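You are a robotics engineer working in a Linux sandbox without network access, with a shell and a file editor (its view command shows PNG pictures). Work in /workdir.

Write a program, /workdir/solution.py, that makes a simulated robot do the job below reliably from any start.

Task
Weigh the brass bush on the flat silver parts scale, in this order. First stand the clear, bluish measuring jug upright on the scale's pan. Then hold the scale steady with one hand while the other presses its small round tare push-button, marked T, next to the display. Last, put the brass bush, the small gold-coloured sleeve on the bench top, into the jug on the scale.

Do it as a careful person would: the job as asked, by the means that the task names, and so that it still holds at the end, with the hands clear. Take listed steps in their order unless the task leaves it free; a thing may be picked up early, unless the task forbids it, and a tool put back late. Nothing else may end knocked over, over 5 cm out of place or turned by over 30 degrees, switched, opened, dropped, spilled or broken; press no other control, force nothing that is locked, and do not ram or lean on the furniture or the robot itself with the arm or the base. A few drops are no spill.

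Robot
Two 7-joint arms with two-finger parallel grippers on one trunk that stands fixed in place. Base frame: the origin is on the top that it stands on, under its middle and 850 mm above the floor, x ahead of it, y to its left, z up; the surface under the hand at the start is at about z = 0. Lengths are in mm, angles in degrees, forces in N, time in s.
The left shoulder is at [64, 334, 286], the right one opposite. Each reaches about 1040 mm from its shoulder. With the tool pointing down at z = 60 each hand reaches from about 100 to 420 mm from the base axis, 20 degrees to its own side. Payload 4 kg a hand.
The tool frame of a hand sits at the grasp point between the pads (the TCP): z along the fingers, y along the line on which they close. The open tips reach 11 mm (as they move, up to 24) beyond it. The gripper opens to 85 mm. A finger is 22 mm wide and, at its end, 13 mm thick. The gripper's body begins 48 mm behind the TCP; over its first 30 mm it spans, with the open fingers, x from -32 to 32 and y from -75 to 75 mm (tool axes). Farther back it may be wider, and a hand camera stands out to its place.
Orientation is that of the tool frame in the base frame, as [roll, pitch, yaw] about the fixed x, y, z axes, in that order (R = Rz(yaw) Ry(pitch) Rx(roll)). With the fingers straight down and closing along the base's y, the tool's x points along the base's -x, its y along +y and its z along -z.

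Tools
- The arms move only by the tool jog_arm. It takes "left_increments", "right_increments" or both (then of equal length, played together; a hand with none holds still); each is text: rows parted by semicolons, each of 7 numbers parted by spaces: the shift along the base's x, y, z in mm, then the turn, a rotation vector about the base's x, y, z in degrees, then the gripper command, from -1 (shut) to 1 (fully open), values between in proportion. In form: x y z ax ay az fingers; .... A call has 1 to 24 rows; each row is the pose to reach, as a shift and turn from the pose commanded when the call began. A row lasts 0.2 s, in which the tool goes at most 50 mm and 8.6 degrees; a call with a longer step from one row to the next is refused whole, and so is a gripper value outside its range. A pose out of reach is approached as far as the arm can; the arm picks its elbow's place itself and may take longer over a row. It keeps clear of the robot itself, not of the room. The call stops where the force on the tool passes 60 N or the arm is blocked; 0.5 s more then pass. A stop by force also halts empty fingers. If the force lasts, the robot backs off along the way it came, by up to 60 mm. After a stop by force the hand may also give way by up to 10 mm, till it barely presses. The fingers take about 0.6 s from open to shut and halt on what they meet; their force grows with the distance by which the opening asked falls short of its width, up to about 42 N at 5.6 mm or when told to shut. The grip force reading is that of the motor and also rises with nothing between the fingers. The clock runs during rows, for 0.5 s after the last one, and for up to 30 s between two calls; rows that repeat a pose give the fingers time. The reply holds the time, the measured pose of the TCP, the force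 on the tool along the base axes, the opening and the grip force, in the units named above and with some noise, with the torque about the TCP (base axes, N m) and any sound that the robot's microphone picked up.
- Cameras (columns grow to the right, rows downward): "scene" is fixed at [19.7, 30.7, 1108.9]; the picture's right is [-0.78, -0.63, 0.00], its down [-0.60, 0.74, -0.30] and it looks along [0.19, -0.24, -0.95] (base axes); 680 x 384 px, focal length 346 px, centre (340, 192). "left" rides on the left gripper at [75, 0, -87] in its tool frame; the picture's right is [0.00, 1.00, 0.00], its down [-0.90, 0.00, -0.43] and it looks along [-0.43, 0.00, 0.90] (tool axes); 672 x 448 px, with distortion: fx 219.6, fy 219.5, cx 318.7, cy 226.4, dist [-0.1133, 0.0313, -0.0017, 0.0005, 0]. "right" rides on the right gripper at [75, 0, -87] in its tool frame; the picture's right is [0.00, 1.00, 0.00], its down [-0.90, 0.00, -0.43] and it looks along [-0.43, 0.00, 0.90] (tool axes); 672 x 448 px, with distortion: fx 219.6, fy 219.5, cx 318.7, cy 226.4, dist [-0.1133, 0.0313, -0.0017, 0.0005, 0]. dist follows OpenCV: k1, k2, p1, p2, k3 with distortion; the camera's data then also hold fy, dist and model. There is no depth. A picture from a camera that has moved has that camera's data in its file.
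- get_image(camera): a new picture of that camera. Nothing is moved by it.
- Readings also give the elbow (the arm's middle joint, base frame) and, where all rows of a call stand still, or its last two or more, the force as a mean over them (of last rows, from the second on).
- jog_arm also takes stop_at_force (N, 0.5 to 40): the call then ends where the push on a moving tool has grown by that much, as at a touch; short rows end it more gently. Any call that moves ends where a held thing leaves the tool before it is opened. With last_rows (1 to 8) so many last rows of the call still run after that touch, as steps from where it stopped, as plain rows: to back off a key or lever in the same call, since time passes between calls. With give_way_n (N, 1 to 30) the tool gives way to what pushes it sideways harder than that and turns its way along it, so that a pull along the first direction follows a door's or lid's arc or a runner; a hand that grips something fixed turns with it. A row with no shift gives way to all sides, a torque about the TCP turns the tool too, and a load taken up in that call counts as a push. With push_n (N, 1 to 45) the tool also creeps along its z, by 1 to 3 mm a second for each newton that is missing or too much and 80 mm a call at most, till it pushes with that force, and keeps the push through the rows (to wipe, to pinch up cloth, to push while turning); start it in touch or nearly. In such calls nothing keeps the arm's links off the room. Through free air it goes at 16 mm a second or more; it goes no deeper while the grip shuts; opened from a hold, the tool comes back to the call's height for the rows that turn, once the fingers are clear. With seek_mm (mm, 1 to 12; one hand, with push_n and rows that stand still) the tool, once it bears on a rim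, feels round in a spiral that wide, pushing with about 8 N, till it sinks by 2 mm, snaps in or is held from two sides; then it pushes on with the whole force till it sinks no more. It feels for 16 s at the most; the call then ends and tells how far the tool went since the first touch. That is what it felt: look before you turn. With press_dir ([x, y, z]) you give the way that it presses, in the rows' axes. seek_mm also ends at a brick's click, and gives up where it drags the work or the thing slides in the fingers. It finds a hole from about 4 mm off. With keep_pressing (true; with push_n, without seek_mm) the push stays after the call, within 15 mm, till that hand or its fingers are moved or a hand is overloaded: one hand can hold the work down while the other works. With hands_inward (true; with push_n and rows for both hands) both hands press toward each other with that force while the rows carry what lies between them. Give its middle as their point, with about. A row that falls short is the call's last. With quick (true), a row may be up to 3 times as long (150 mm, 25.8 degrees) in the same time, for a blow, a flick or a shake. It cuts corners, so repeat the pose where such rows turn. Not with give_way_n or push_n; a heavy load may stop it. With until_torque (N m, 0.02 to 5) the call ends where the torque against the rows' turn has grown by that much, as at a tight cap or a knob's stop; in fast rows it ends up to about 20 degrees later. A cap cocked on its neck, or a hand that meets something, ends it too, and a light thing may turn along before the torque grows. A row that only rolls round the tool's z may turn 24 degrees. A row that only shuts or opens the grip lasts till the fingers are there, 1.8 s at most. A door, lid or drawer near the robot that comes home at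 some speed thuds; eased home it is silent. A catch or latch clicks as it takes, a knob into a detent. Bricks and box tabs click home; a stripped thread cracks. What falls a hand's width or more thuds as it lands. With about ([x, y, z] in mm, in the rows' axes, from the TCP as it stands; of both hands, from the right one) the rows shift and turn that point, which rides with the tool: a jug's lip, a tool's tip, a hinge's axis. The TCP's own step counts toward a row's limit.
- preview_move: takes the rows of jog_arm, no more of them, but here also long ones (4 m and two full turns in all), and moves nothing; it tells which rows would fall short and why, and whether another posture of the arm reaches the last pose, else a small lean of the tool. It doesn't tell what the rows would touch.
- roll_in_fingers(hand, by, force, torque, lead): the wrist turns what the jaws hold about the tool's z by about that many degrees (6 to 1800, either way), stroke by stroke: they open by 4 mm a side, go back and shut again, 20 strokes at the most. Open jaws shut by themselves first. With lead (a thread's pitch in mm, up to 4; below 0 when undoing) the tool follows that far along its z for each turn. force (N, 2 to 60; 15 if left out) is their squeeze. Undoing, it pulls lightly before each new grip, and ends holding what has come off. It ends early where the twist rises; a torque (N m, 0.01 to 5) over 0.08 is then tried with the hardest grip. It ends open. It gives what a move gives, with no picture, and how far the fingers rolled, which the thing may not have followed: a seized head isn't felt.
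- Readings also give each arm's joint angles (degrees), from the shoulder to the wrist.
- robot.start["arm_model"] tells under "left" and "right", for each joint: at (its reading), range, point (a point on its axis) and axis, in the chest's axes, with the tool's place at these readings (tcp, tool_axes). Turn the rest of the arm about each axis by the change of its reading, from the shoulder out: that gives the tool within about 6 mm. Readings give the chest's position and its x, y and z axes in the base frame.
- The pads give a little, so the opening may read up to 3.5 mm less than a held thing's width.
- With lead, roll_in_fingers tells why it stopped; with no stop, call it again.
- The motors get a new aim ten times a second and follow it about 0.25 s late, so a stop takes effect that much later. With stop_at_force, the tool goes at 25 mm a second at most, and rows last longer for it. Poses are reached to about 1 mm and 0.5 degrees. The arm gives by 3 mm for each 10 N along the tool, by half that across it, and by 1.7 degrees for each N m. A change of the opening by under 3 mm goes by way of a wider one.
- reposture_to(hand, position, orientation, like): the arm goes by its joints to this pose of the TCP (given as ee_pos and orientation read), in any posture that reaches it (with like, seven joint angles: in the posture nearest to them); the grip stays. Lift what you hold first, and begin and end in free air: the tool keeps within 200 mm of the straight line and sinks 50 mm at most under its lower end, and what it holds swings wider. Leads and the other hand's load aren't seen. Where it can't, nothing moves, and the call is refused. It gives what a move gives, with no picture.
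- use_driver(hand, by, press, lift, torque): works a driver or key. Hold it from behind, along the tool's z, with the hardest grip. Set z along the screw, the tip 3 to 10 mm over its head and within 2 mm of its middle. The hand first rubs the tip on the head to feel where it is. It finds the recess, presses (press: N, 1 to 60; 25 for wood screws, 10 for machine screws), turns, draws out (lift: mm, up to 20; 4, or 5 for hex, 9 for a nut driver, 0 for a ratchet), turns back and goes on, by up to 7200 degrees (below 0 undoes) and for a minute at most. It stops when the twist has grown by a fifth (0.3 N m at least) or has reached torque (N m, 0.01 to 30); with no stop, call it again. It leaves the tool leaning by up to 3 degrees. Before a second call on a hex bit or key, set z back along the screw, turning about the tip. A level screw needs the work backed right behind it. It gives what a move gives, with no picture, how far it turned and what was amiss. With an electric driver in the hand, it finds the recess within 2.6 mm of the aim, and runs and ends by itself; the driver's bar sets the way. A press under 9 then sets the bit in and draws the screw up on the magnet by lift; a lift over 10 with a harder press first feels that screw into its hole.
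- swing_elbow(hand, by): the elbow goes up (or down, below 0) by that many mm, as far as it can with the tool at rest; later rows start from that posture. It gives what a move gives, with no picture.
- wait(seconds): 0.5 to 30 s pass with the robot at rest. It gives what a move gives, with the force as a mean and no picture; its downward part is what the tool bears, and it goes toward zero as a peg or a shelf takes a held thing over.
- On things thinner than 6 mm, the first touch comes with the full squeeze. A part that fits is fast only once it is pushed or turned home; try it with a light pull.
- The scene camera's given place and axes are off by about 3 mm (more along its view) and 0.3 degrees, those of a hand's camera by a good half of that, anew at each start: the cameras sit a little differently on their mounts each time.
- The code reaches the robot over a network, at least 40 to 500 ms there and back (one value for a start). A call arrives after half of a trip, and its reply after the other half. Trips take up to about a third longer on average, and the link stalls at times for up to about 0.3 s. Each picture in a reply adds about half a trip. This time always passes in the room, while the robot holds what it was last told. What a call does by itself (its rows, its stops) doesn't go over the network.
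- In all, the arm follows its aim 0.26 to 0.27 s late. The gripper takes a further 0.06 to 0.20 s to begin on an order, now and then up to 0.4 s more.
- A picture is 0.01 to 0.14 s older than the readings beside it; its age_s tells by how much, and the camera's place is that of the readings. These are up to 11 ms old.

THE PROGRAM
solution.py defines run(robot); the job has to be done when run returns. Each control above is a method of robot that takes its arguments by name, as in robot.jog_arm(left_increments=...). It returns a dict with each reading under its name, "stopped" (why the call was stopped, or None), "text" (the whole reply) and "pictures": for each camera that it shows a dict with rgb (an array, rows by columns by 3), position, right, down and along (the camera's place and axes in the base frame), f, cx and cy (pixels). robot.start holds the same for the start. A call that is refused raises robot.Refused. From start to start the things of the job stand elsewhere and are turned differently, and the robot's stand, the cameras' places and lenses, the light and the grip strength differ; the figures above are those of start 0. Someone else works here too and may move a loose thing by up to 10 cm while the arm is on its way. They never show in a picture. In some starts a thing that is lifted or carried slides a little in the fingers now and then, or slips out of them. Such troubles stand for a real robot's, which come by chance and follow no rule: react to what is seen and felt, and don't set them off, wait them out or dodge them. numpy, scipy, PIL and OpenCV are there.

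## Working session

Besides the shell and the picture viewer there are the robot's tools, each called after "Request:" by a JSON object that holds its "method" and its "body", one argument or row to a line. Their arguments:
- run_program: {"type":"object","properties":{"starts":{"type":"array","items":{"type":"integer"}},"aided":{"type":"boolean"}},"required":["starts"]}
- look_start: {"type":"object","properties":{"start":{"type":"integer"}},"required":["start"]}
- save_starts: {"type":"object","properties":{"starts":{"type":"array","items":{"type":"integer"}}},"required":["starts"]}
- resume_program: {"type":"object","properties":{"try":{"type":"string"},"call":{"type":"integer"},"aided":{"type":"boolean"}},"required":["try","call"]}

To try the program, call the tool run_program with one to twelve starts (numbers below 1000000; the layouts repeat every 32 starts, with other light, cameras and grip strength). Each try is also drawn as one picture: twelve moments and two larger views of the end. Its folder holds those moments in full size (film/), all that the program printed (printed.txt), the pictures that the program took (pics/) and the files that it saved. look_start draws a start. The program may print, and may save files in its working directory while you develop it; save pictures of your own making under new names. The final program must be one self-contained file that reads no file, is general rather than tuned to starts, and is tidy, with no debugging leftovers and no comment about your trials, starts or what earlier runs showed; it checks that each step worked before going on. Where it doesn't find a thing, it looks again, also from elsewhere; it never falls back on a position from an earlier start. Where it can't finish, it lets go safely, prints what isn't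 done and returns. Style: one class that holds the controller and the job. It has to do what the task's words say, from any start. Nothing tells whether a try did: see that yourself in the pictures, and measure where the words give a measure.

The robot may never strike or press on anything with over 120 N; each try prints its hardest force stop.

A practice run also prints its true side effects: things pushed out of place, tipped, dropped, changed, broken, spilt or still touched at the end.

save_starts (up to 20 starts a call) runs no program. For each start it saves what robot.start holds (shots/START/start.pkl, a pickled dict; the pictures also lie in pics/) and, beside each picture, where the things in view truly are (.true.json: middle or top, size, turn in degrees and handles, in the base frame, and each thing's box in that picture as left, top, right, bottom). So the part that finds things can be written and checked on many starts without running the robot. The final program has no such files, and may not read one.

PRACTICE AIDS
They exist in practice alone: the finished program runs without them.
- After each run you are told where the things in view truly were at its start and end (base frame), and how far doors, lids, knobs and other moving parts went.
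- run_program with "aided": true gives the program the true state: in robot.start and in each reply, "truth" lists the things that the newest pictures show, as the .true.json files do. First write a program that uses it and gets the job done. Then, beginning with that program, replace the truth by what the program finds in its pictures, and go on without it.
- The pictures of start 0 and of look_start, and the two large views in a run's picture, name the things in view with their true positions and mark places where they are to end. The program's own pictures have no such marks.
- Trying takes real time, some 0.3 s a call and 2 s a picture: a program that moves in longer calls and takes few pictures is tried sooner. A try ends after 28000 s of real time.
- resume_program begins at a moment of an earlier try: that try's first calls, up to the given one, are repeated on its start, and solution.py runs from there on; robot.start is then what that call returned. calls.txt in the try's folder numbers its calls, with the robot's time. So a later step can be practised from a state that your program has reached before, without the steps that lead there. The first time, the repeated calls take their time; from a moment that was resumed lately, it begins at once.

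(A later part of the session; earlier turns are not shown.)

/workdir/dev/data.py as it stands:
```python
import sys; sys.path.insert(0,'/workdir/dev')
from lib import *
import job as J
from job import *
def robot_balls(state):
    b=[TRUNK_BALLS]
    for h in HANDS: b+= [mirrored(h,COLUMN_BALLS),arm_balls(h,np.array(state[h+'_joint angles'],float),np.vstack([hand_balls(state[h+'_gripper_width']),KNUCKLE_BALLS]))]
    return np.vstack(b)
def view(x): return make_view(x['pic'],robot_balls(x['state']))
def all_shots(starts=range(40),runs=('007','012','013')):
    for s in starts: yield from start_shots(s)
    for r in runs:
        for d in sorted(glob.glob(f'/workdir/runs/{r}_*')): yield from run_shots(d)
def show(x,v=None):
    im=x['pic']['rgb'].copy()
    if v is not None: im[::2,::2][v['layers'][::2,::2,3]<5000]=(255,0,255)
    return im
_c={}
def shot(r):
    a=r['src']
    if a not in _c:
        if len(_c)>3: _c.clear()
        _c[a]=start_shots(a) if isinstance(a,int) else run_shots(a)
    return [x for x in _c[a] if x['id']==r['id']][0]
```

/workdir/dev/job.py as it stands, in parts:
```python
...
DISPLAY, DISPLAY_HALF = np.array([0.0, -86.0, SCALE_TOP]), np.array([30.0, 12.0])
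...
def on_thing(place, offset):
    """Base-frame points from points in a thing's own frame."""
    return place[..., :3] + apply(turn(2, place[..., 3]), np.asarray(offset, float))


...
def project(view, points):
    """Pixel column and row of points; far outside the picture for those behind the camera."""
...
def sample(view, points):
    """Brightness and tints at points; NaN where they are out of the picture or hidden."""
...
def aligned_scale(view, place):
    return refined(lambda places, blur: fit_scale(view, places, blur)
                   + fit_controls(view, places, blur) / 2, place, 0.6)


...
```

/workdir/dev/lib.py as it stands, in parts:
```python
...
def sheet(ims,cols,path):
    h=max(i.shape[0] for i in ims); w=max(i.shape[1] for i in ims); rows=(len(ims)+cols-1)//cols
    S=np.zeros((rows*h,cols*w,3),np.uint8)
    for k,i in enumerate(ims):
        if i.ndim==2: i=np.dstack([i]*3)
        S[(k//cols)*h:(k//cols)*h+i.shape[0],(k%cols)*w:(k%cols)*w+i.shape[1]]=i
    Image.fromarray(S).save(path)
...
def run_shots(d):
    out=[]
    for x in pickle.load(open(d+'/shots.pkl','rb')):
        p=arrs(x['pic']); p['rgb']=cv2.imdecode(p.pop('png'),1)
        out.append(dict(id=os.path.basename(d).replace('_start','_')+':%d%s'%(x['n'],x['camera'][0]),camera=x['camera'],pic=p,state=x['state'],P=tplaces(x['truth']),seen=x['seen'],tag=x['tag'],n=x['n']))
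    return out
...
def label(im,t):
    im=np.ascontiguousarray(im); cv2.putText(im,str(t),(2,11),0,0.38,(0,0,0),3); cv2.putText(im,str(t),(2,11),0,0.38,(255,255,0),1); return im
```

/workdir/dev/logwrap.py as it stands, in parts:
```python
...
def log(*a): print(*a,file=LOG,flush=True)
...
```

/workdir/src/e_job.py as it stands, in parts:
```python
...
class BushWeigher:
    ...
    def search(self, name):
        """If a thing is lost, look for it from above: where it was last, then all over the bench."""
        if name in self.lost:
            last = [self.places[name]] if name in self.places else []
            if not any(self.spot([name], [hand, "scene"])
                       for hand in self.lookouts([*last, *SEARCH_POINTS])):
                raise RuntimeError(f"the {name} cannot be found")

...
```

```bash
cd /workdir; cat dev/lib.py; cat src/d_vision.py; cat src/c_things.py
```

```text
import json,pickle,numpy as np,cv2
from PIL import Image
def loadpic(path):
    p=json.load(open(path+'.json'))
    for k in ['position','right','down','along','dist']:
        if k in p: p[k]=np.array(p[k],float)
    p['rgb']=np.array(Image.open(path+'.png').convert('RGB'))
    return p
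def project(p,X):
    d=np.asarray(X,float)-p['position']
    z=np.maximum(d@p['along'],1e-3); x=d@p['right']/z; y=d@p['down']/z
    if p.get('dist') is not None:
        k1,k2,p1,p2,k3=p['dist']; r2=x*x+y*y; g=1+r2*(k1+r2*(k2+r2*k3))
        x,y=x*g+2*p1*x*y+p2*(r2+2*x*x), y*g+p1*(r2+2*y*y)+2*p2*x*y
    return np.stack([p['f']*x+p['cx'],p.get('fy',p['f'])*y+p['cy']],-1)
def rect(p,o,u,v,nu,nv,step):
    a=(np.arange(nu)-(nu-1)/2)*step; b=(np.arange(nv)-(nv-1)/2)*step
    X=np.array(o,float)+a[None,:,None]*np.array(u,float)+b[:,None,None]*np.array(v,float)
    uv=project(p,X).astype(np.float32)
    return cv2.remap(p['rgb'],uv[...,0],uv[...,1],cv2.INTER_CUBIC)
def truth(s):
    T={}
    for c in ['scene','left','right']:
        for t in json.load(open(f'/workdir/shots/{s}/pics/000_{c}.true.json'))['things']: T.setdefault(t['name'],t)
    return T
def start(s): return pickle.load(open(f'/workdir/shots/{s}/start.pkl','rb'))
def grid(im,step,every=20):
    im=im.copy(); h,w=im.shape[:2]
    for k in range(-20,21):
        x=int(round((w-1)/2+k*every/step)); y=int(round((h-1)/2+k*every/step))
        c=(255,0,0) if k==0 else (0,255,0)
        if 0<=x<w: im[::3,x]=c
        if 0<=y<h: im[y,::3]=c
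    return im
def sheet(ims,cols,path):
    h=max(i.shape[0] for i in ims); w=max(i.shape[1] for i in ims); rows=(len(ims)+cols-1)//cols
    S=np.zeros((rows*h,cols*w,3),np.uint8)
    for k,i in enumerate(ims):
        if i.ndim==2: i=np.dstack([i]*3)
        S[(k//cols)*h:(k//cols)*h+i.shape[0],(k%cols)*w:(k%cols)*w+i.shape[1]]=i
    Image.fromarray(S).save(path)
import glob,os
def tplaces(T):
    P={}
    if 'parts scale' in T: t=T['parts scale']; P['scale']=np.array([*t['centre'][:2],0,t['yaw']],float)
    if 'brass bush' in T: t=T['brass bush']; P['bush']=np.array([*t['centre'][:2],t['foot_top_z'][0],t['tilt']],float)
    if 'measuring jug' in T:
        t=T['measuring jug']; a=np.radians(t['yaw']); P['jug']=np.array([t['centre'][0]-14.5*np.cos(a),t['centre'][1]-14.5*np.sin(a),t['foot_top_z'][0],t['yaw']],float)
    return P
def arrs(p):
    p=dict(p)
    for k in ['position','right','down','along','dist']:
        if p.get(k) is not None: p[k]=np.array(p[k],float)
    return p
def start_shots(s):
    st=start(s); P=tplaces(truth(s)); out=[]
    for c in ('scene','left','right'):
        seen=[t['name'] for t in json.load(open(f'/workdir/shots/{s}/pics/000_{c}.true.json'))['things']]
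        out.append(dict(id=f's{s}{c[0]}',camera=c,pic=arrs(st['pictures'][c]),state=st,P=P,seen=seen,tag='start',n=0))
    return out
def run_shots(d):
    out=[]
    for x in pickle.load(open(d+'/shots.pkl','rb')):
        p=arrs(x['pic']); p['rgb']=cv2.imdecode(p.pop('png'),1)
        out.append(dict(id=os.path.basename(d).replace('_start','_')+':%d%s'%(x['n'],x['camera'][0]),camera=x['camera'],pic=p,state=x['state'],P=tplaces(x['truth']),seen=x['seen'],tag=x['tag'],n=x['n']))
    return out
def crop(p,X,half_mm,size):
    uv=project(p,X); d=(np.asarray(X)-p['position'])@p['along']; h=half_mm*p['f']/max(d,30)
    M=np.array([[2*h/size,0,uv[0]-h],[0,2*h/size,uv[1]-h]])
    return cv2.warpAffine(p['rgb'],M,(size,size),flags=cv2.INTER_CUBIC|cv2.WARP_INVERSE_MAP)
def label(im,t):
    im=np.ascontiguousarray(im); cv2.putText(im,str(t),(2,11),0,0.38,(0,0,0),3); cv2.putText(im,str(t),(2,11),0,0.38,(255,255,0),1); return im


# ---------------------------------------------------------------- pictures
LIGHT, BLUE, GREEN = range(3)


def project(view, points):
    """Pixel column and row of points; far outside the picture for those behind the camera."""
    local = (points - view["position"]) @ view["axes"]
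    depth = np.maximum(local[..., 2], 0.2 * np.abs(local[..., :2]).max(-1) + 1e-6)
    x, y = local[..., 0] / depth, local[..., 1] / depth
    k1, k2, p1, p2, k3 = view["dist"]
    r2 = np.minimum(x * x + y * y, 5.0)
    gain = 1 + r2 * (k1 + r2 * (k2 + r2 * k3))
    bent = np.stack([x * gain + 2 * p1 * x * y + p2 * (r2 + 2 * x * x),
                     y * gain + 2 * p2 * x * y + p1 * (r2 + 2 * y * y)], -1)
    return bent * view["focal"] + view["centre"]


def make_view(picture, balls):
    """A picture as brightness and tints relative to the bench's wood, with the robot masked."""
    dist = picture.get("dist")
    view = {"position": np.array(picture["position"], float),
            "axes": np.array([picture[axis] for axis in ("right", "down", "along")], float).T,
            "focal": np.array([picture["f"], picture.get("fy") or picture["f"]]),
            "centre": np.array([picture["cx"], picture["cy"]]),
            "dist": np.zeros(5) if dist is None else np.array(dist, float)}
    rgb = cv2.GaussianBlur(np.asarray(picture["rgb"], np.float32), (0, 0), 0.6)
    red, green, blue = np.moveaxis(np.log(rgb + 8), -1, 0)
    layers = np.dstack([(red + green) / 2, blue - red, green - (2 * red + blue) / 3])
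    brown = (np.abs(layers[..., BLUE] + 0.8) < 0.5) & (np.abs(layers[..., GREEN]) < 0.15)
    layers -= np.median(layers[brown] if brown.sum() > 500 else layers.reshape(-1, 3), axis=0)

    robot = np.full(rgb.shape[:2], 1e4, np.float32)
    rays = balls[:, :3] - view["position"]
    ranges = np.linalg.norm(rays, axis=-1)
    for k in np.argsort(-ranges):
        radius, along = balls[k, 3], rays[k] / ranges[k]
        if ranges[k] > radius + 10 and along @ view["axes"][:, 2] > 0.1:
            side = unit(np.cross(along, view["axes"][:, 0]))
            ring = heading(np.arange(0, 360, 20)) @ [side, np.cross(along, side), along]
            spread = radius / np.sqrt(1 - (radius / ranges[k]) ** 2)
            outline = project(view, balls[k, :3] + spread * ring)
            cv2.fillPoly(robot, [outline.round().astype(np.int32)], float(ranges[k] - radius))
    view["layers"] = np.dstack([layers, robot]).astype(np.float32)
    return view


def sample(view, points):
    """Brightness and tints at points; NaN where they are out of the picture or hidden."""
    pixels = project(view, points).reshape(-1, 2).astype(np.float32)
    rows = np.resize(pixels, (len(pixels) // 256 + 1, 256, 2))
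    values = cv2.remap(view["layers"], rows, None, cv2.INTER_LINEAR).reshape(-1, 4)
    values = values[:len(pixels)].reshape(points.shape[:-1] + (4,))
    inside = ((pixels > 0) & (pixels < np.array(view["layers"].shape[1::-1]) - 1)).all(-1)
    shown = (inside.reshape(points.shape[:-1])
             & (values[..., 3] > np.linalg.norm(points - view["position"], axis=-1)))
    return np.where(shown[..., None], values[..., :3], np.nan)


def pixel_size(view, points):
    return np.linalg.norm(points - view["position"], axis=-1) / view["focal"][0]


def mean_shown(values, weights=1.0, least=0.0):
    """Weighted mean of the values that are shown; below the least share, the rest count as 0."""
    weights = np.broadcast_to(weights, values.shape)
    shown = (weights * np.isfinite(values)).sum(-1)
    return np.nansum(weights * values, -1) / np.maximum(shown, least * weights.sum(-1) + 1e-6)


def both_sides(view, points, outward, blur):
    """Samples just inside and just outside an outline."""
    reach = np.maximum(blur, 1.3 * pixel_size(view, points))[..., None]
    return sample(view, points - reach * outward), sample(view, points + reach * outward)


def cone_outline(view, places, foot, top, height):
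    """Points, outward directions and weights along the silhouettes of upright, tapering things."""
    toward = view["position"] - places[:, :3]
    ratio = (foot + (top - foot) * toward[:, 2:] / height) / apart(toward, np.zeros(2))[:, None]
    half = np.degrees(np.arccos(np.clip(ratio, -1, 1)))
    arc, side = np.linspace(-1, 1, 20), np.array([0.2, 0.4, 0.6, 0.8])
    angles = bearing(toward)[:, None] + np.hstack(
        [half * arc, half + 0 * side, 180 + (180 - half) * arc, -half + 0 * side])
    level = np.concatenate([0 * arc, side, 1 + 0 * arc, side[::-1]])[:, None]
    outward = heading(angles)
    points = places[:, None, :3] + (foot + (top - foot) * level) * outward + height * level * UP
    rays = unit(points - view["position"])
    weights = np.linalg.norm(np.roll(rays, 1, 1) - np.roll(rays, -1, 1), axis=-1)
    weights *= np.where(level[:, 0] < 1, ratio < 1, 1) * np.where(level[:, 0] > 0, ratio > -1, 1)
    return points, outward, weights


def rounded_outline(middle, half, corner, count):
    """Points and outward directions along a level rectangle with round corners."""
    points = np.append(half, 0) * heading(np.linspace(0, 360, count, endpoint=False)) * 1.5
    core = np.append(half - corner, 0)
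    nearest = np.clip(points, -core, core)
    outward = unit(points - nearest)
    return middle + nearest + corner * outward, outward


def fit_scale(view, places, blur):
    """How well the scale's plate explains the picture at each place, 1 at best."""
    points, outward = rounded_outline(SCALE_TOP * UP, SCALE_HALF, SCALE_CORNER, 48)
    inner, outer = both_sides(view, on_thing(places[:, None], points),
                              apply(turn(2, places[:, None, 3]), outward), blur)
    edge = np.tanh((inner - outer)[..., BLUE] / 0.2)
    edge[(inner[..., BLUE] > 0.6) & (inner[..., LIGHT] < 0.4)] = 0
    edge[(inner[..., BLUE] > 0.5) & (outer[..., BLUE] > 0.55)] = np.nan
    return mean_shown(np.maximum(edge, -0.1), least=0.4)


def silver_share(view, place):
    """How much of the scale's top looks like silver, or like the jug in front of it."""
    x, y = combinations(range(-75, 76, 15), range(-100, 101, 20))
    values = sample(view, on_thing(place, np.c_[x, y, SCALE_TOP + 0 * x]))
    silver = (np.abs(values[:, BLUE] - 0.45) < 0.3) & (values[:, LIGHT] > -0.7)
    return mean_shown(np.maximum(silver, jug_tint(values)))


def fit_controls(view, places, blur):
    """How well the scale's greenish display and dark button show at each place."""
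    fit = 0
    for outline, contrast in (
            (rounded_outline(DISPLAY, DISPLAY_HALF, 2.0, 20), [0, 0, 1 / 0.06]),
            (rounded_outline(BUTTON, np.full(2, BUTTON_RADIUS), BUTTON_RADIUS, 12), [-1 / 0.5, 0, 0])):
        inner, outer = both_sides(view, on_thing(places[:, None], outline[0]),
                                  apply(turn(2, places[:, None, 3]), outline[1]), min(blur, 3))
        fit = fit + mean_shown(np.tanh((inner - outer) @ contrast), least=0.8) / 2
    return fit


def jug_tint(values):
    """1 for the tint of the jug, falling to 0 for others."""
    return np.exp(-((values[..., BLUE] - 0.76) / 0.24) ** 4 - ((values[..., GREEN] - 0.1) / 0.06) ** 4
                  - (values[..., LIGHT] / 0.55) ** 4)


def fit_jug(view, places, blur, spout=JUG_SPOUT - JUG_RIM):
    points, outward, weights = cone_outline(view, places, JUG_FOOT, JUG_RIM, JUG_HEIGHT)
    beside = np.abs(wrap(bearing(outward) - places[:, 3:] - 180))
    level = (points[..., 2] - places[:, 2:3]) / JUG_HEIGHT
    points += (spout * shortfall(beside, 48) * level ** 6)[..., None] * outward
    inner, outer = both_sides(view, points, outward, blur)
    edge = np.tanh(np.abs(inner - outer)[..., BLUE] / 0.25) * (1 - jug_tint(outer) / 2)
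    body = jug_tint(sample(view, points - 12 * outward))
    return mean_shown(edge * body, weights, least=0.5)


def fit_handle(view, places):
    """How well the jug's handle and spout show at each place."""
    points = on_thing(places[:, None], HANDLE_LINE)
    along = apply(turn(2, places[:, None, 3]), np.gradient(HANDLE_LINE, axis=0))
    across = 16 * unit(np.cross(along, points - view["position"]))
    left, middle, right = (sample(view, points + k * across)[..., BLUE] for k in (-1, 0, 1))
    ridge = np.tanh((middle - np.maximum(left, right)) / 0.15)
    spout = sample(view, on_thing(places, [-JUG_SPOUT + 6, 0, JUG_HEIGHT - 2]))
    return mean_shown(np.maximum(ridge, 0), least=0.8) + 0.15 * np.nan_to_num(jug_tint(spout), nan=0.5)


def gold_tint(values):
    """1 for the tint of brass, falling to 0 for wood, orange, lemon and others."""
    blue, green = values[..., BLUE], values[..., GREEN]
    return (np.clip((3 * green - blue - 0.1) / 0.2, 0, 1) * np.clip((0.22 - green) / 0.06, 0, 1)
            * np.clip((green + blue / 3 + 0.42) / 0.1, 0, 1))


def fit_bush(view, places, blur):
    points, outward, weights = cone_outline(view, places, BUSH_FLANGE, BUSH_SLEEVE, BUSH_HEIGHT)
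    inner, outer = both_sides(view, points, outward, max(blur, 2))
    step = inner - outer
    edge = np.tanh(np.hypot(np.maximum(3 * step[..., GREEN] - step[..., BLUE], 0) / 0.3,
                            step[..., LIGHT] / 0.8))
    body = np.fmax(gold_tint(inner), gold_tint(sample(view, points - 8 * outward)))
    around = sample(view, points + 12 * outward)
    around = np.maximum(gold_tint(around), np.clip(-around[..., BLUE] / 0.4 - 0.5, 0, 1))
    lemon = np.clip((sample(view, points - 6 * outward)[..., GREEN] - 0.2) / 0.06, 0, 1)
    return (mean_shown(edge * body, weights, least=0.6) * (1 - mean_shown(around, weights))
            * (1 - mean_shown(lemon, weights)) ** 2)


def refined(fit, place, turning=0.0):
    """The best place near a rough one; turning is the degrees to try for each mm."""
    x, y, yaw = combinations((0, -1, 1), (0, -1, 1), (0, -turning, turning) if turning else (0,))
    for step in (6.0, 3.0, 1.5, 0.7):
        for _ in range(4):
            trials = place + step * np.c_[x, y, 0 * x, yaw]
            best = fit(trials, step).argmax()
            place = trials[best]
            if not best:
                break
    return place


def peaks(places, scores, spacing, count):
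    """The best places, kept apart from each other."""
    chosen, scores = [], scores.copy()
    while len(chosen) < count and len(scores) and scores.max() > 0.1:
        chosen.append(places[scores.argmax()])
        scores[apart(places, chosen[-1]) < spacing] = 0
    return chosen


def bench_grid(step):
    """Places all over the part of the bench that the arms can reach."""
    x, y = np.meshgrid(np.arange(-250, 850, step), np.arange(-1000, 1000, step), indexing="ij")
    return np.stack([x, y, 0 * x, 0 * x], -1).astype(float)


def standing(places, scale):
    """The places with their feet on the bench or, where it lies under them, on the scale."""
    places = places * [1, 1, 0, 1]
    if scale is not None:
        over = (np.abs(within_thing(scale, places[..., :3])[..., :2]) < SCALE_HALF).all(-1)
        places[..., 2] = SCALE_TOP * over
    return places


def alike(places, known, distance, degrees=180.0):
    """Whether places lie near a known one, if there is one."""
    if known is None:
        return np.zeros(places.shape[:-1], bool)
    return (apart(places, known) < distance) & (np.abs(wrap(places[..., 3] - known[3])) <= degrees)


def best_of(candidates):
    """The place of the highest score, or None."""
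    return max(candidates, key=lambda candidate: candidate[0], default=(0, None))[1]


def aligned_scale(view, place):
    return refined(lambda places, blur: fit_scale(view, places, blur)
                   + fit_controls(view, places, blur) / 2, place, 0.6)


def rough_scales(view):
    """Places where a silver plate of the scale's size may lie."""
    step = 6.0
    grid = bench_grid(step)
    values = sample(view, grid[..., :3] + SCALE_TOP * UP)
    silver = np.clip(values[..., BLUE] / 0.15 - 1.6, -1, 1)
    silver[jug_tint(values) > 0.5] = 0
    silver = np.nan_to_num(silver).astype(np.float32)
    cells = step * np.dstack([*np.mgrid[-27:28, -27:28], np.zeros((55, 55))])
    yaws, responses = np.arange(0.0, 180.0, 10.0), []
    for yaw in yaws:
        outside = (np.abs(cells @ turn(2, yaw))[..., :2] - SCALE_HALF).max(-1)
        band = (np.abs(outside) < 22) * -np.sign(outside)
        responses.append(cv2.filter2D(silver, -1, band / np.abs(band).sum(),
                                      borderType=cv2.BORDER_CONSTANT))
    grid[..., 3] = yaws[np.argmax(responses, 0)]
    return peaks(grid.reshape(-1, 4), np.max(responses, 0).ravel(), 45, 6)


def locate_scale(view, places):
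    """The scale's place; its controls must show unless it lies about as it was last seen."""
    known, found = places.get("scale"), []
    for place in rough_scales(view) + ([] if known is None else [known]):
        place = refined(lambda some, blur: fit_scale(view, some, blur), place, 0.6)
        ends = place + np.array([[0, 0, 0, 0], [0, 0, 0, 180]])
        proof = fit_controls(view, ends, 3) + 0.3 * alike(ends, known, 130, 20)
        place = aligned_scale(view, ends[proof.argmax()])
        fit, controls = fit_scale(view, place[None], 3)[0], fit_controls(view, place[None], 2)[0]
        unmoved = alike(place, known, 20, 8)
        if (fit > 0.55 and silver_share(view, place) > 0.6
                and (controls > 0.3 or alike(place, known, 130, 20))):
            found.append((fit + max(controls, 0) + 0.08 * unmoved,
                          place if controls > 0.3 or unmoved else None))
    return best_of(found)


def locate_jug(view, places):
    """The upright jug's place; its handle must show unless it stands near where it was."""
    known, scale, found = places.get("jug"), places.get("scale"), []
    if view["position"][2] < JUG_HEIGHT + SCALE_TOP + 25:
        return None
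    grid = standing(bench_grid(9.0).reshape(-1, 4), scale)
    tint = jug_tint(sample(view, grid[:, None, :3] + np.outer([20, 55, 90, 125], UP)))
    grid = grid[mean_shown(tint, least=0.25) > 0.5]
    for place in peaks(grid, fit_jug(view, grid, 7, 0), 40, 3) + ([] if known is None else [known]):
        for spout in (0, JUG_SPOUT - JUG_RIM):
            place = standing(refined(
                lambda some, blur: fit_jug(view, standing(some, scale), blur, spout), place), scale)
            turned = np.c_[np.tile(place[:3], (120, 1)), np.arange(-180, 180, 3)]
            score = fit_handle(view, turned) + fit_jug(view, turned, 2)
            if alike(place, known, 130):
                score += 0.4 * shortfall(np.abs(wrap(turned[:, 3] - known[3])), 60) ** 0.5
            place = turned[ndimage.gaussian_filter1d(score, 1.5, mode="wrap").argmax()]
        fit, handle = fit_jug(view, place[None], 4)[0], fit_handle(view, place[None])[0]
        if (fit > 0.5 and alike(place, known, 20)
                or fit > 0.62 and (handle > 0.5 or alike(place, known, 130))):
            found.append((fit + 0.05 * alike(place, known, 20), place))
    return best_of(found)


def locate_bush(view, places):
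    known, scale, found = places.get("bush"), places.get("scale"), []
    grid = standing(bench_grid(5.0), scale)
    tint = np.nan_to_num(gold_tint(sample(view, grid[..., :3] + BUSH_HEIGHT / 2 * UP)))
    grid = grid[ndimage.uniform_filter(tint, 5) > 0.25]
    for place in peaks(grid, fit_bush(view, grid, 4), 25, 4):
        place = standing(refined(
            lambda some, blur: fit_bush(view, standing(some, scale), blur), place), scale)
        score = fit_bush(view, place[None], 4)[0] + 0.1 * alike(place, known, 130)
        if score > 0.65:
            found.append((score, place))
    return best_of(found)


LOCATORS = {"scale": locate_scale, "jug": locate_jug, "bush": locate_bush}


def read_display(view, scale):
    """True if the display shows a single digit, False if it shows more, None if it is illegible."""
    place = aligned_scale(view, scale)
    x, y = np.meshgrid(np.arange(-26.0, 27), np.arange(-7.0, 8))
    values = sample(view, on_thing(place, DISPLAY + np.dstack([x, y, 0 * x])))
    if np.isnan(values).any() or fit_controls(view, place[None], 2)[0] < 0.3:
        return None
    ink = np.percentile(values[..., LIGHT], 85) - np.sort(values[..., LIGHT], 0)[:5].mean(0)
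    digit, unit_sign = ink[14:25].max(), ink[29:40].max()
    sides = np.array([ink[1:9].max(), ink[-9:-1].max()]) / max(min(digit, unit_sign), 1e-3)
    if min(digit, unit_sign) < 0.15:
        return None
    return True if sides.max() < 0.35 else False if sides.min() > 0.5 else None


def carve(view):
    """The cells through which a picture shows bare wood, and those where it shows other things."""
    eye = view["position"]
    below = eye[2] - CELLS[..., 2:]
    bench = eye + (CELLS - eye) * eye[2] / np.maximum(below, 40)
    values = sample(view, bench[..., None, :] + 8 * heading([0, 120, 240]))
    shown = np.isfinite(values).all((-1, -2)) & (below[..., 0] > 40)
    wood = (np.abs(values) < [0.7, 0.2, 0.05]).all((-1, -2))
    return shown & wood, shown & ~wood


# ---------------------------------------------------------------- the things of the job
# A thing's place is x, y, z of the middle of its foot and its yaw.
SCALE_HALF, SCALE_CORNER, SCALE_TOP = np.array([85.0, 110.0]), 18.0, 18.0
PAN = np.array([0.0, 18.0, SCALE_TOP])
BUTTON, BUTTON_RADIUS = np.array([54.7, -86.2, 21.0]), 9.0
DISPLAY, DISPLAY_HALF = np.array([0.0, -86.0, SCALE_TOP]), np.array([30.0, 12.0])
# A hold must stay off the pan, or its force is tared too: beside the display or on the rear rim.
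HOLD_SPOTS = np.array([[-62, -87, SCALE_TOP], *([x, 104, SCALE_TOP] for x in (-52, 0, 52))])

# The jug's yaw points along its handle; the spout is opposite.
JUG_HEIGHT, JUG_RIM, JUG_FOOT, JUG_SPOUT = 145.0, 60.0, 49.0, 72.0
PINCH_HEIGHT = JUG_HEIGHT - 12
JUG_SLOPE = np.degrees(np.arctan((JUG_RIM - JUG_FOOT) / JUG_HEIGHT))
JUG_BALLS = np.array(
    [[*(JUG_FOOT + z / 13 - 25) * heading(angle)[:2], z, 29]
     for z in (22, 70, 120) for angle in range(0, 360, 60)]
    + [[-52, 0, 130, 22], [80, 0, 118, 22], [93, 0, 85, 18], [93, 0, 50, 18]])
HANDLE_LINE = np.array([[x, 0.0, z] for x, z in (
    (68, 125), (76, 125), (84, 124), (92, 120), (96, 108), (96, 92), (96, 76), (95, 58))])

BUSH_HEIGHT, BUSH_BORE, BUSH_SLEEVE, BUSH_FLANGE = 32.0, 10.0, 15.0, 20.0

# Upright cones that enclose a thing: x, y, top, radius there and taper, in its own frame.
POSTS = {"jug": np.array([[0, 0, JUG_HEIGHT, 61, 0.075], [74, 0, 134, 13, 0], [92, 0, 132, 13, 0],
                          [-58, 0, JUG_HEIGHT, 15, 0.3]]),
         "bush": np.array([[0, 0, BUSH_HEIGHT, BUSH_FLANGE, 0]])}
HELD_BALLS = {"jug": JUG_BALLS, "bush": np.array([[0, 0, BUSH_HEIGHT / 2, 25.0]])}
FOOTPRINTS = {"scale": 130.0, "jug": 100.0, "bush": 35.0}

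# Cells of the space over the bench, up to the height that other things on it may have.
CLUTTER_TOP, CELL = 290.0, 20.0
CELLS = np.stack(np.mgrid[-400:900:CELL, -1000:1000:CELL, 30:CLUTTER_TOP:CELL], -1)
SEARCH_POINTS = np.array([[250, -180, 0], [250, 180, 0], [220, -560, 0], [220, 560, 0],
                          [500, -250, 0], [500, 250, 0], [-100, -560, 0], [-100, 560, 0]], float)


def on_thing(place, offset):
    """Base-frame points from points in a thing's own frame."""
    return place[..., :3] + apply(turn(2, place[..., 3]), np.asarray(offset, float))


def within_thing(place, point):
    """Points in a thing's own frame from base-frame points."""
    return (point - place[:3]) @ turn(2, place[3])


def apart(a, b):
    """Level distance between places or points."""
    return np.linalg.norm(a[..., :2] - b[..., :2], axis=-1)


def post_gaps(balls, posts):
    """Distance from each ball to the nearest upright cone."""
    above = balls[..., None, 2] - posts[:, 2]
    aside = apart(balls[..., None, :], posts) - posts[:, 3] - posts[:, 4] * np.minimum(above, 0)
    return np.hypot(np.maximum(aside, 0), np.maximum(above, 0)).min(-1) - balls[..., 3]


def pinch_pose(jug, grasp):
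    """Tool poses that pinch the jug's wall; a grasp is angle from the handle, side and lean."""
    angle, side, lean = grasp
    outward = jug[..., 3] + angle
    position = jug[..., :3] + (JUG_RIM - 3) * heading(outward) + PINCH_HEIGHT * UP
    return make_pose(position, outward + 90 * side, JUG_SLOPE * side, lean)


def touch_pose(point, yaw, lean):
    """Tool poses that put the lowest edge of the shut fingertips on a point."""
    pose = make_pose(point, yaw, 0.0, lean)
    edge = np.stack(np.broadcast_arrays(-TIP_HALF_WIDTH * np.sign(lean), 0.0, TIP_REACH), -1)
    pose[..., :3] -= apply(pose_axes(pose), edge)
    return pose


def shortfall(value, enough):
    """0 where a value is large enough, rising to 1 as it falls to zero."""
    return np.maximum(1 - value / enough, 0) ** 2


def ranked(cost):
    """Indices of the finite costs, cheapest first."""
    return np.argsort(cost)[:np.isfinite(cost).sum()]
```

```bash
cd /workdir; cat > dev/disp.py <<'EOF'
from data import *
import re
ims=[]
for d in sorted(sum((glob.glob(f'/workdir/runs/{a}*') for a in sys.argv[1:]),[])):
    P={};last=None;n=0
    for l in open(d+'/log.txt'):
        m=re.match(r'(\d+) ',l)
        if m: n=int(m.group(1))
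        m=re.search(r"'scale': \[([^\]]*)\]",l)
        if m: P[n]=np.array(eval(m.group(1)),float)
    S=run_shots(d)
    def cropd(x):
        ks=[k for k in P if k<=x['n']+2]; p=P[max(ks)]
        v=view(x); p=aligned_scale(v,p) if x['camera']!='scene' else p
        a=np.mgrid[22:-22:-0.4,-42:42:0.4]
        X=on_thing(p,DISPLAY+np.dstack([a[1],a[0],0*a[0]]))
        vis=np.isfinite(sample(v,X)[...,0]).mean()
        uv=project(v,X).astype(np.float32); rgb=cv2.remap(x['pic']['rgb'],uv,None,cv2.INTER_CUBIC)
        return label(rgb,x['id'][4:]+' '+x['tag'][:5]+' %.1f'%vis)
    z=[x for x in S if x['tag']=='display0'][-1:]
    ims+=[cropd(x) for x in z] or [np.zeros((110,210,3),np.uint8)]
    ims+=[cropd(x) for x in S[-4:] if x['camera']!='scene' or x['tag']=='end'][-3:]
    while len(ims)%4: ims.append(np.zeros((110,210,3),np.uint8))
sheet(ims,8,'dev/a.png')
EOF
export OMP_NUM_THREADS=1 OPENBLAS_NUM_THREADS=1; python3 dev/disp.py 017
```

```text
(no output)
```

View /workdir/dev/a.png

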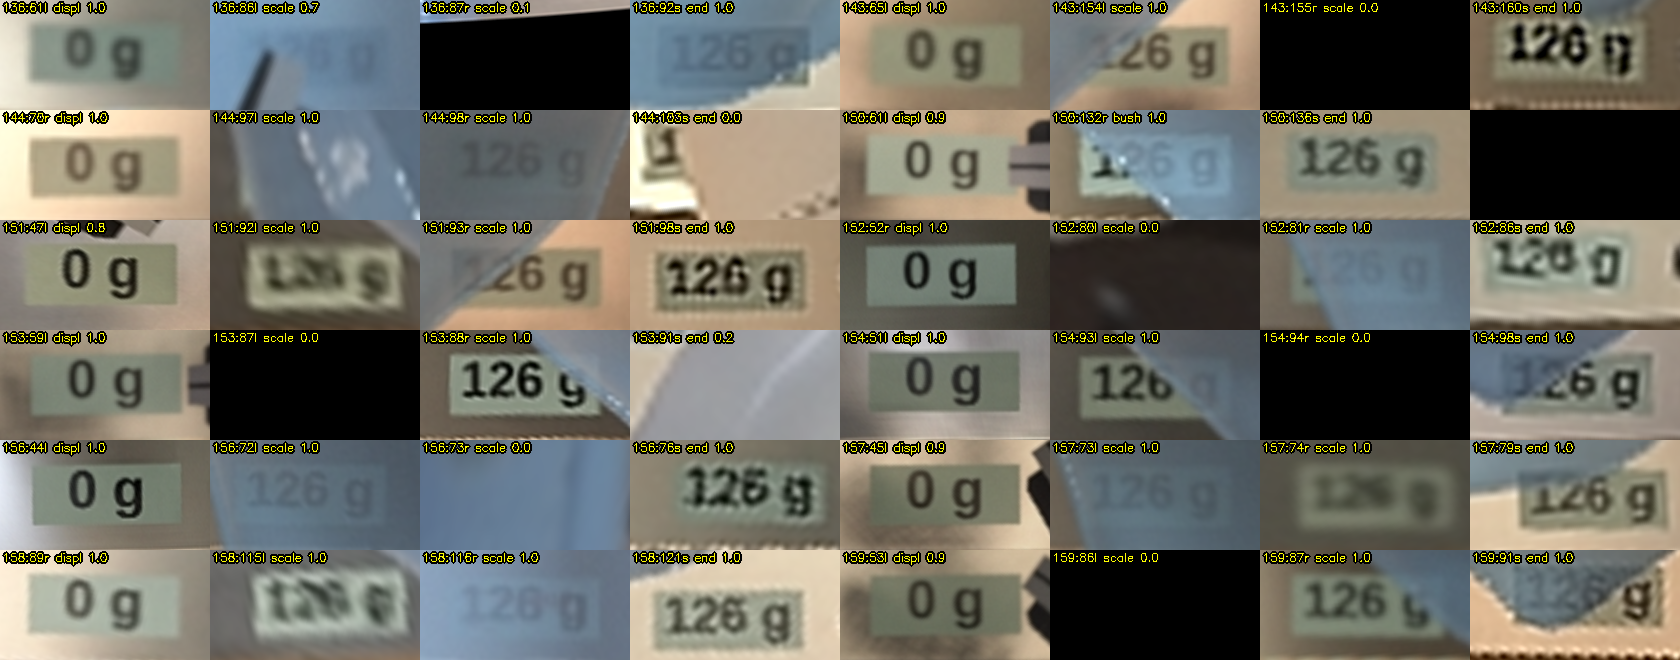

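```bash
cd /workdir; sed -n '1,400p' runs/017_start143/log.txt | cut -c1-210 | grep -v ' pic ' 
```

```text
   spot ['scale', 'jug', 'bush'] ['scene', 'left', 'right'] False {'scale': [192, 10, 0, 282], 'bush': [421, 352, 0, 0]} lost ['jug']
4 t8 rep r [333 -328 430] q [28 -8 21 91 5 95 141] dq=1 F [0 1 0] w 85.2  
5 t12 rep r [345 -462 397] q [-6 -1 19 91 0 90 140] dq=19 F [0 0 -1] w 85.2  
6 t14 rep l [324 -180 333] q [62 38 0 46 0 95 118] dq=0 F [0 0 0] w 85.1  
## lookout left scale+jug+bush
   spot ['jug'] ['left', 'scene'] False {} lost ['jug']
9 t17 rep r [345 -462 397] q [-6 -1 19 91 0 90 140] dq=19 F [0 -1 0] w 85.2  
10 t19 rep l [373 6 356] q [45 19 -1 74 0 86 134] dq=1 F [1 0 0] w 85.1  
11 t21 rep l [325 181 333] q [31 -1 2 102 0 78 151] dq=2 F [0 0 0] w 85.1  
## lookout left jug
   spot ['jug'] ['left', 'scene'] True {'jug': [355, -343, 0, -87]} lost []
14 t24 jog r [345 -462 397] q [-6 -1 19 91 0 90 140] F [0 0 0] w 48.5  
15 t27 rep l [371 318 365] q [17 -1 15 96 0 84 151] dq=14 F [0 0 0] w 85.1  
16 t29 rep l [345 462 397] q [3 -1 28 91 0 90 150] dq=28 F [0 -1 0] w 85.1  
17 t31 rep r [403 -311 317] q [5 8 1 96 2 80 118] dq=0 F [-1 1 0] w 48.5  
18 t33 rep r [403 -312 206] q [4 14 0 110 2 59 117] dq=0 F [0 0 0] w 48.5  
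   spot ['jug'] ['right'] True {'jug': [358, -335, 0, -90]} lost []
20 t36 jog r [406 -304 186] q [6 17 0 112 3 56 116] F [0 -1 0] w 48.5  
   spot ['jug'] ['right'] True {'jug': [358, -336, 0, -90]} lost []
22 t40 jog r [405 -305 133] q [5 22 -1 116 3 46 115] F [0 0 0] w 48.5  
   spot ['jug'] ['right'] True {'jug': [358, -336, 0, -90]} lost []
24 t42 jog r [405 -305 133] q [5 22 -1 116 3 46 115] F [0 -1 0] w 4.2  
25 t43 jog r [405 -306 185] q [5 17 -1 112 3 55 116] F [1 0 -2] w 4.2  
26 t46 rep r [327 -184 185] q [27 12 -5 119 4 53 122] dq=3 F [0 -1 -1] w 4.2  
27 t48 rep r [250 -64 185] q [53 14 -4 116 4 54 129] dq=2 F [0 -1 -2] w 4.2  
28 t50 rep r [173 57 185] q [73 22 -4 103 6 57 141] dq=4 F [0 0 -2] w 2.8  
   spot ['scale'] ['right'] True {'scale': [197, 13, 0, 282]} lost []
30 t52 jog r [176 59 185] q [73 23 -4 102 6 58 142] F [0 0 -2] w 2.8  
31 t55 jog r [177 59 157] q [73 25 -4 105 6 53 141] F [0 0 -2] w 2.8 touch 
   spot ['scale'] ['right'] True {'scale': [196, 12, 0, 282]} lost []
33 t58 jog r [177 59 157] q [73 25 -4 105 7 53 141] F [0 0 0] w 32.7  
34 t60 jog r [177 59 224] q [72 20 -6 98 6 64 142] F [0 -1 0] w 32.7  
   spot ['scale', 'jug', 'bush'] ['scene', 'left', 'right'] True {'scale': [197, 12, 0, 282], 'jug': [215, 17, 18, 9], 'bush': [421, 352, 0, 0]} lost []
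38 t68 jog l [345 462 397] q [3 -1 28 91 0 90 150] F [0 0 0] w 0.1  
39 t69 jog r [177 59 224] q [72 20 -6 98 6 64 142] F [0 0 1] w 0.0  
40 t71 rep r [177 59 330] q [70 15 -7 85 6 83 144] dq=1 F [0 0 0] w 0.0  
41 t74 rep r [326 -43 328] q [41 21 6 80 -15 94 140] dq=1 F [0 0 0] w 0.0  
42 t76 rep r [326 -18 72] q [28 63 -1 74 -27 92 156] dq=1 F [0 0 0] w 0.0  
43 t80 rep l [339 219 377] q [35 6 13 88 1 97 84] dq=5 F [2 1 -1] w 0.1  
44 t85 rep l [107 -72 328] q [84 24 -1 74 3 97 11] dq=0 F [0 0 0] w 0.1  
45 t88 rep l [124 -54 79] q [81 38 -2 101 6 56 8] dq=2 F [-1 0 0] w 0.1  
   spot ['scale'] ['right'] True {'scale': [200, 12, 0, 281]} lost []
## rear hold
47 t90 jog r [329 -19 54] q [28 65 -2 73 -27 91 157] F [0 0 -1] w 0.0  
48 t93 jog r [329 -19 41] q [27 67 -2 72 -27 90 157] F [0 0 1] w 0.0 touch 
49 t96 jog r [329 -19 40] q [27 67 -2 72 -26 91 157] F [0 -1 11] w 0.0  
   spot ['scale'] ['left'] True {'scale': [194, 6, 0, 282]} lost []
51 t99 jog l [121 -60 53] q [82 42 -2 101 6 52 8] F [0 0 0] w 0.1  
52 t103 jog l [122 -62 45] q [82 43 -3 100 6 52 8] F [-1 1 2] w 0.1 touch {'heard': 'click'}
53 t104 jog l [123 -62 54] q [81 42 -3 100 6 53 8] F [0 0 0] w 0.1  
54 wait 
55 t109 jog r [329 -18 42] q [27 67 -2 72 -26 91 157] F [0 -1 0] w 0.0  
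56 t110 jog l [122 -62 80] q [81 39 -3 99 6 57 8] F [0 0 0] w 0.1  
57 t111 jog r [328 -18 73] q [27 63 -3 73 -26 92 155] F [0 -1 0] w 0.0  
   display None
   display None
60 t115 rep r [345 -35 328] q [36 24 1 76 -13 95 138] dq=1 F [0 0 1] w 0.0  
61 t117 rep r [416 -260 367] q [7 12 2 83 -7 93 144] dq=1 F [0 1 0] w 0.0  
62 t120 rep r [345 -462 397] q [-14 0 11 90 0 90 150] dq=10 F [-1 0 0] w 0.0  
63 t122 rep l [122 -62 329] q [81 23 -4 75 4 97 12] dq=0 F [0 0 0] w 0.1  
64 t125 rep l [90 60 333] q [77 -5 -5 106 0 78 8] dq=5 F [-1 0 0] w 0.1  
## lookout left display0
   display True
   spot ['scale', 'jug', 'bush'] ['scene', 'left', 'right'] True {'scale': [196, 6, 0, 283], 'jug': [214, 10, 18, 9], 'bush': [421, 352, 0, 0]} lost []
69 t132 jog l [90 59 333] q [77 -5 -5 106 0 78 8] F [1 1 0] w 62.0  
70 t133 rep r [345 -462 397] q [-14 0 11 90 0 90 150] dq=10 F [-1 0 0] w 0.0  
71 t136 rep l [303 126 324] q [53 1 14 102 -1 77 -24] dq=16 F [0 0 0] w 62.0  
72 t139 rep l [421 352 311] q [0 8 4 97 0 75 -56] dq=3 F [-1 0 0] w 62.0  
73 t142 rep l [421 352 90] q [-3 27 1 120 0 34 -56] dq=0 F [0 -1 1] w 62.0  
   spot ['bush'] ['left'] True {'bush': [429, 355, 0, 0]} lost []
75 t145 jog l [428 355 69] q [-4 30 0 120 -1 30 -55] F [0 0 0] w 62.0  
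   spot ['bush'] ['left'] True {'bush': [429, 354, 0, 0]} lost []
77 t148 jog l [430 354 32] q [-3 35 1 121 -1 24 -55] F [-1 0 0] w 62.0  
   spot ['bush'] ['left'] True {'bush': [428, 354, 0, 0]} lost []
79 t150 jog l [430 354 32] q [-3 35 1 121 -1 24 -55] F [1 1 0] w 29.7  
80 t151 jog l [430 355 76] q [-3 29 1 119 -1 32 -55] F [0 0 0] w 0.1  
## Setback: the bush slipped out of the left hand.
81 t152 jog l [430 355 76] q [-3 29 1 119 -1 32 -55] F [-1 0 0] w 0.1 STOP stopped in row 1 (left hand): the held thing left the tool; the commanded pose is now the  
82 t153 jog l [429 354 92] q [-3 27 2 118 -1 35 -55] F [0 -1 1] w 0.1  
   spot ['scale', 'jug', 'bush'] ['scene', 'left', 'right'] True {'scale': [196, 6, 0, 283], 'jug': [214, 10, 18, 9], 'bush': [436, 353, 0, 0]} lost []
86 t160 jog l [430 354 93] q [-3 27 2 118 -1 35 -55] F [0 0 0] w 62.5  
87 t161 rep r [345 -462 397] q [-14 0 11 90 0 90 150] dq=10 F [0 0 0] w 0.0  
88 t162 rep l [436 353 91] q [-2 28 2 117 -1 35 -55] dq=1 F [0 0 -1] w 62.5  
   spot ['bush'] ['left'] True {'bush': [435, 352, 0, 0]} lost []
90 t164 jog l [435 352 69] q [-3 30 1 119 -2 31 -55] F [0 0 0] w 62.5  
   spot ['bush'] ['left'] True {'bush': [435, 352, 0, 0]} lost []
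92 t167 jog l [435 353 31] q [-3 36 1 120 -2 24 -54] F [0 -1 0] w 62.5  
   spot ['bush'] ['left'] True {'bush': [435, 352, 0, 0]} lost []
94 t169 jog l [435 353 31] q [-3 36 1 120 -2 24 -54] F [1 0 0] w 29.3  
95 t170 jog l [434 353 76] q [-2 30 2 118 -2 32 -55] F [0 0 0] w 29.3  
96 t174 rep l [401 302 221] q [4 10 -1 112 0 57 -44] dq=2 F [0 0 0] w 0.3 STOP stopped (left hand): the held thing left the tool; the commanded pose is now the measured  
## Setback: the bush slipped out of the left hand.
   spot ['scale', 'jug', 'bush'] ['scene', 'left', 'right'] True {'scale': [196, 6, 0, 283], 'jug': [214, 10, 18, 9], 'bush': [523, 168, 0, 0]} lost []
100 t183 jog l [401 302 222] q [4 10 -1 112 0 57 -44] F [0 0 1] w 61.7  
101 t184 rep r [345 -462 397] q [-14 0 11 90 0 90 150] dq=10 F [0 0 0] w 0.0  
102 t186 rep l [402 302 324] q [4 5 0 98 0 77 -44] dq=0 F [0 0 0] w 61.7  
103 t188 rep l [522 168 311] q [19 25 -1 73 0 82 -64] dq=0 F [-1 1 1] w 61.7  
104 t191 rep l [523 168 91] q [19 38 0 95 0 47 -64] dq=0 F [0 0 0] w 61.7  
   spot ['bush'] ['left'] True {'bush': [521, 168, 0, 0]} lost []
106 t193 jog l [520 167 69] q [19 40 0 96 0 43 -64] F [0 0 -1] w 61.7  
   spot ['bush'] ['left'] True {'bush': [521, 168, 0, 0]} lost []
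108 t196 jog l [520 168 32] q [19 44 0 98 0 38 -64] F [0 0 0] w 61.7  
   spot ['bush'] ['left'] True {'bush': [520, 167, 0, 0]} lost []
110 t199 jog l [521 168 33] q [20 44 0 97 0 39 -64] F [0 1 2] w 29.6  
111 t200 jog l [521 168 77] q [20 40 0 96 0 45 -64] F [0 0 -1] w 29.6  
112 t205 rep l [407 109 77] q [32 32 0 112 0 36 -31] dq=0 F [0 1 0] w 0.1 STOP stopped (left hand): the held thing left the tool; the commanded pose is now the measured  
## Setback: the bush slipped out of the left hand.
113 t206 jog l [408 109 92] q [33 31 0 111 0 38 -31] F [-1 -1 0] w 0.1  
   spot ['scale', 'jug', 'bush'] ['scene', 'left', 'right'] True {'scale': [196, 6, 0, 283], 'jug': [214, 10, 18, 9], 'bush': [424, 111, 0, 0]} lost []
117 t214 jog l [408 109 92] q [33 31 0 111 0 38 -31] F [1 0 0] w 62.7  
118 t215 rep r [345 -462 397] q [-14 0 11 90 0 90 150] dq=10 F [0 0 0] w 0.0  
119 t216 rep l [424 110 91] q [32 32 1 108 0 40 -30] dq=0 F [-1 -1 0] w 62.7  
   spot ['bush'] ['left'] True {'bush': [424, 112, 0, 0]} lost []
121 t219 jog l [424 110 69] q [31 35 0 109 -1 37 -30] F [0 0 0] w 62.7  
   spot ['bush'] ['left'] True {'bush': [424, 111, 0, 0]} lost []
123 t222 jog l [425 113 30] q [31 39 0 111 -1 30 -30] F [1 0 0] w 62.7  
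   spot ['bush'] ['left'] True {'bush': [424, 111, 0, 0]} lost []
125 t224 jog l [425 112 31] q [32 39 1 111 0 30 -30] F [0 0 0] w 29.8  
126 t225 jog l [425 112 76] q [32 34 1 109 0 37 -30] F [1 0 -1] w 29.8  
127 t227 rep l [410 105 76] q [32 33 0 111 1 36 -28] dq=1 F [-1 0 -1] w 29.8  
128 t230 rep l [347 74 222] q [40 15 -2 105 1 59 -13] dq=2 F [0 0 0] w 0.0 STOP stopped (left hand): the held thing left the tool; the commanded pose is now the measured  
## Setback: the bush slipped out of the left hand.
   spot ['scale', 'jug', 'bush'] ['scene', 'left', 'right'] True {'scale': [201, 6, 0, 282], 'jug': [219, 10, 18, 9], 'bush': [350, 20, 0, 0]} lost []
132 t238 jog l [347 74 222] q [40 15 -2 105 1 59 -13] F [0 0 1] w 62.3  
133 t240 rep r [345 -462 397] q [-14 0 11 90 0 90 150] dq=10 F [0 0 0] w 0.0  
134 t242 rep l [346 74 324] q [40 10 -3 92 1 77 -13] dq=0 F [-1 0 0] w 62.3  
135 t244 rep l [375 20 311] q [36 33 2 66 -14 101 -35] dq=1 F [1 0 0] w 62.3  
136 t246 rep l [350 20 91] q [37 44 0 90 -16 67 -28] dq=0 F [0 0 0] w 62.3  
   spot ['bush'] ['left'] True {'bush': [350, 22, 0, 0]} lost []
138 t249 jog l [350 21 69] q [37 46 0 91 -16 64 -27] F [-1 0 0] w 62.3  
   spot ['bush'] ['left'] True {'bush': [351, 22, 0, 0]} lost []
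140 t252 jog l [351 21 31] q [36 50 0 91 -16 60 -25] F [0 0 0] w 62.3  
   spot ['bush'] ['left'] True {'bush': [352, 22, 0, 0]} lost []
142 t254 jog l [351 21 32] q [36 50 0 91 -16 60 -26] F [0 0 -1] w 29.9  
143 t255 jog l [351 22 77] q [36 45 0 90 -16 65 -27] F [-1 0 -2] w 29.9  
144 t258 rep l [349 21 221] q [36 33 0 82 -14 85 -32] dq=0 F [-1 0 -1] w 29.9  
145 t260 rep l [283 16 221] q [51 24 -1 94 -2 74 -11] dq=3 F [0 0 -2] w 29.9  
146 t263 rep l [215 10 221] q [62 12 -3 110 1 58 16] dq=2 F [0 0 -2] w 29.9  
   spot ['jug'] ['left'] True {'jug': [214, 10, 18, 9]} lost []
148 t265 jog l [210 9 213] q [62 13 -3 111 1 56 16] F [0 0 -1] w 29.9  
149 t270 jog l [211 10 101] q [64 25 -1 121 0 35 16] F [0 0 -2] w 29.9  
150 t271 jog l [211 10 101] q [64 25 -1 121 0 35 16] F [0 0 1] w 33.9  
151 t272 jog l [211 10 101] q [64 25 -1 121 0 35 16] F [0 0 0] w 10.0  
152 t275 jog l [211 10 222] q [63 12 -2 110 0 58 16] F [0 0 0] w 10.0  
   spot ['scale', 'jug', 'bush'] ['scene', 'left', 'right'] True {'scale': [196, 5, 0, 282], 'jug': [213, 7, 18, 15], 'bush': [211, -12, 18, 0]} lost []
156 t283 rep l [211 10 329] q [62 6 -3 96 0 78 16] dq=0 F [0 0 0] w 10.0  
157 t286 rep l [376 216 363] q [18 3 -1 93 0 84 17] dq=0 F [0 0 -1] w 10.0  
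158 t288 rep l [346 462 397] q [-5 0 20 90 0 90 16] dq=20 F [1 0 1] w 10.0  
159 t290 rep r [345 -462 397] q [-14 0 11 90 0 90 150] dq=10 F [2 0 0] w 0.0  
## Done.
```

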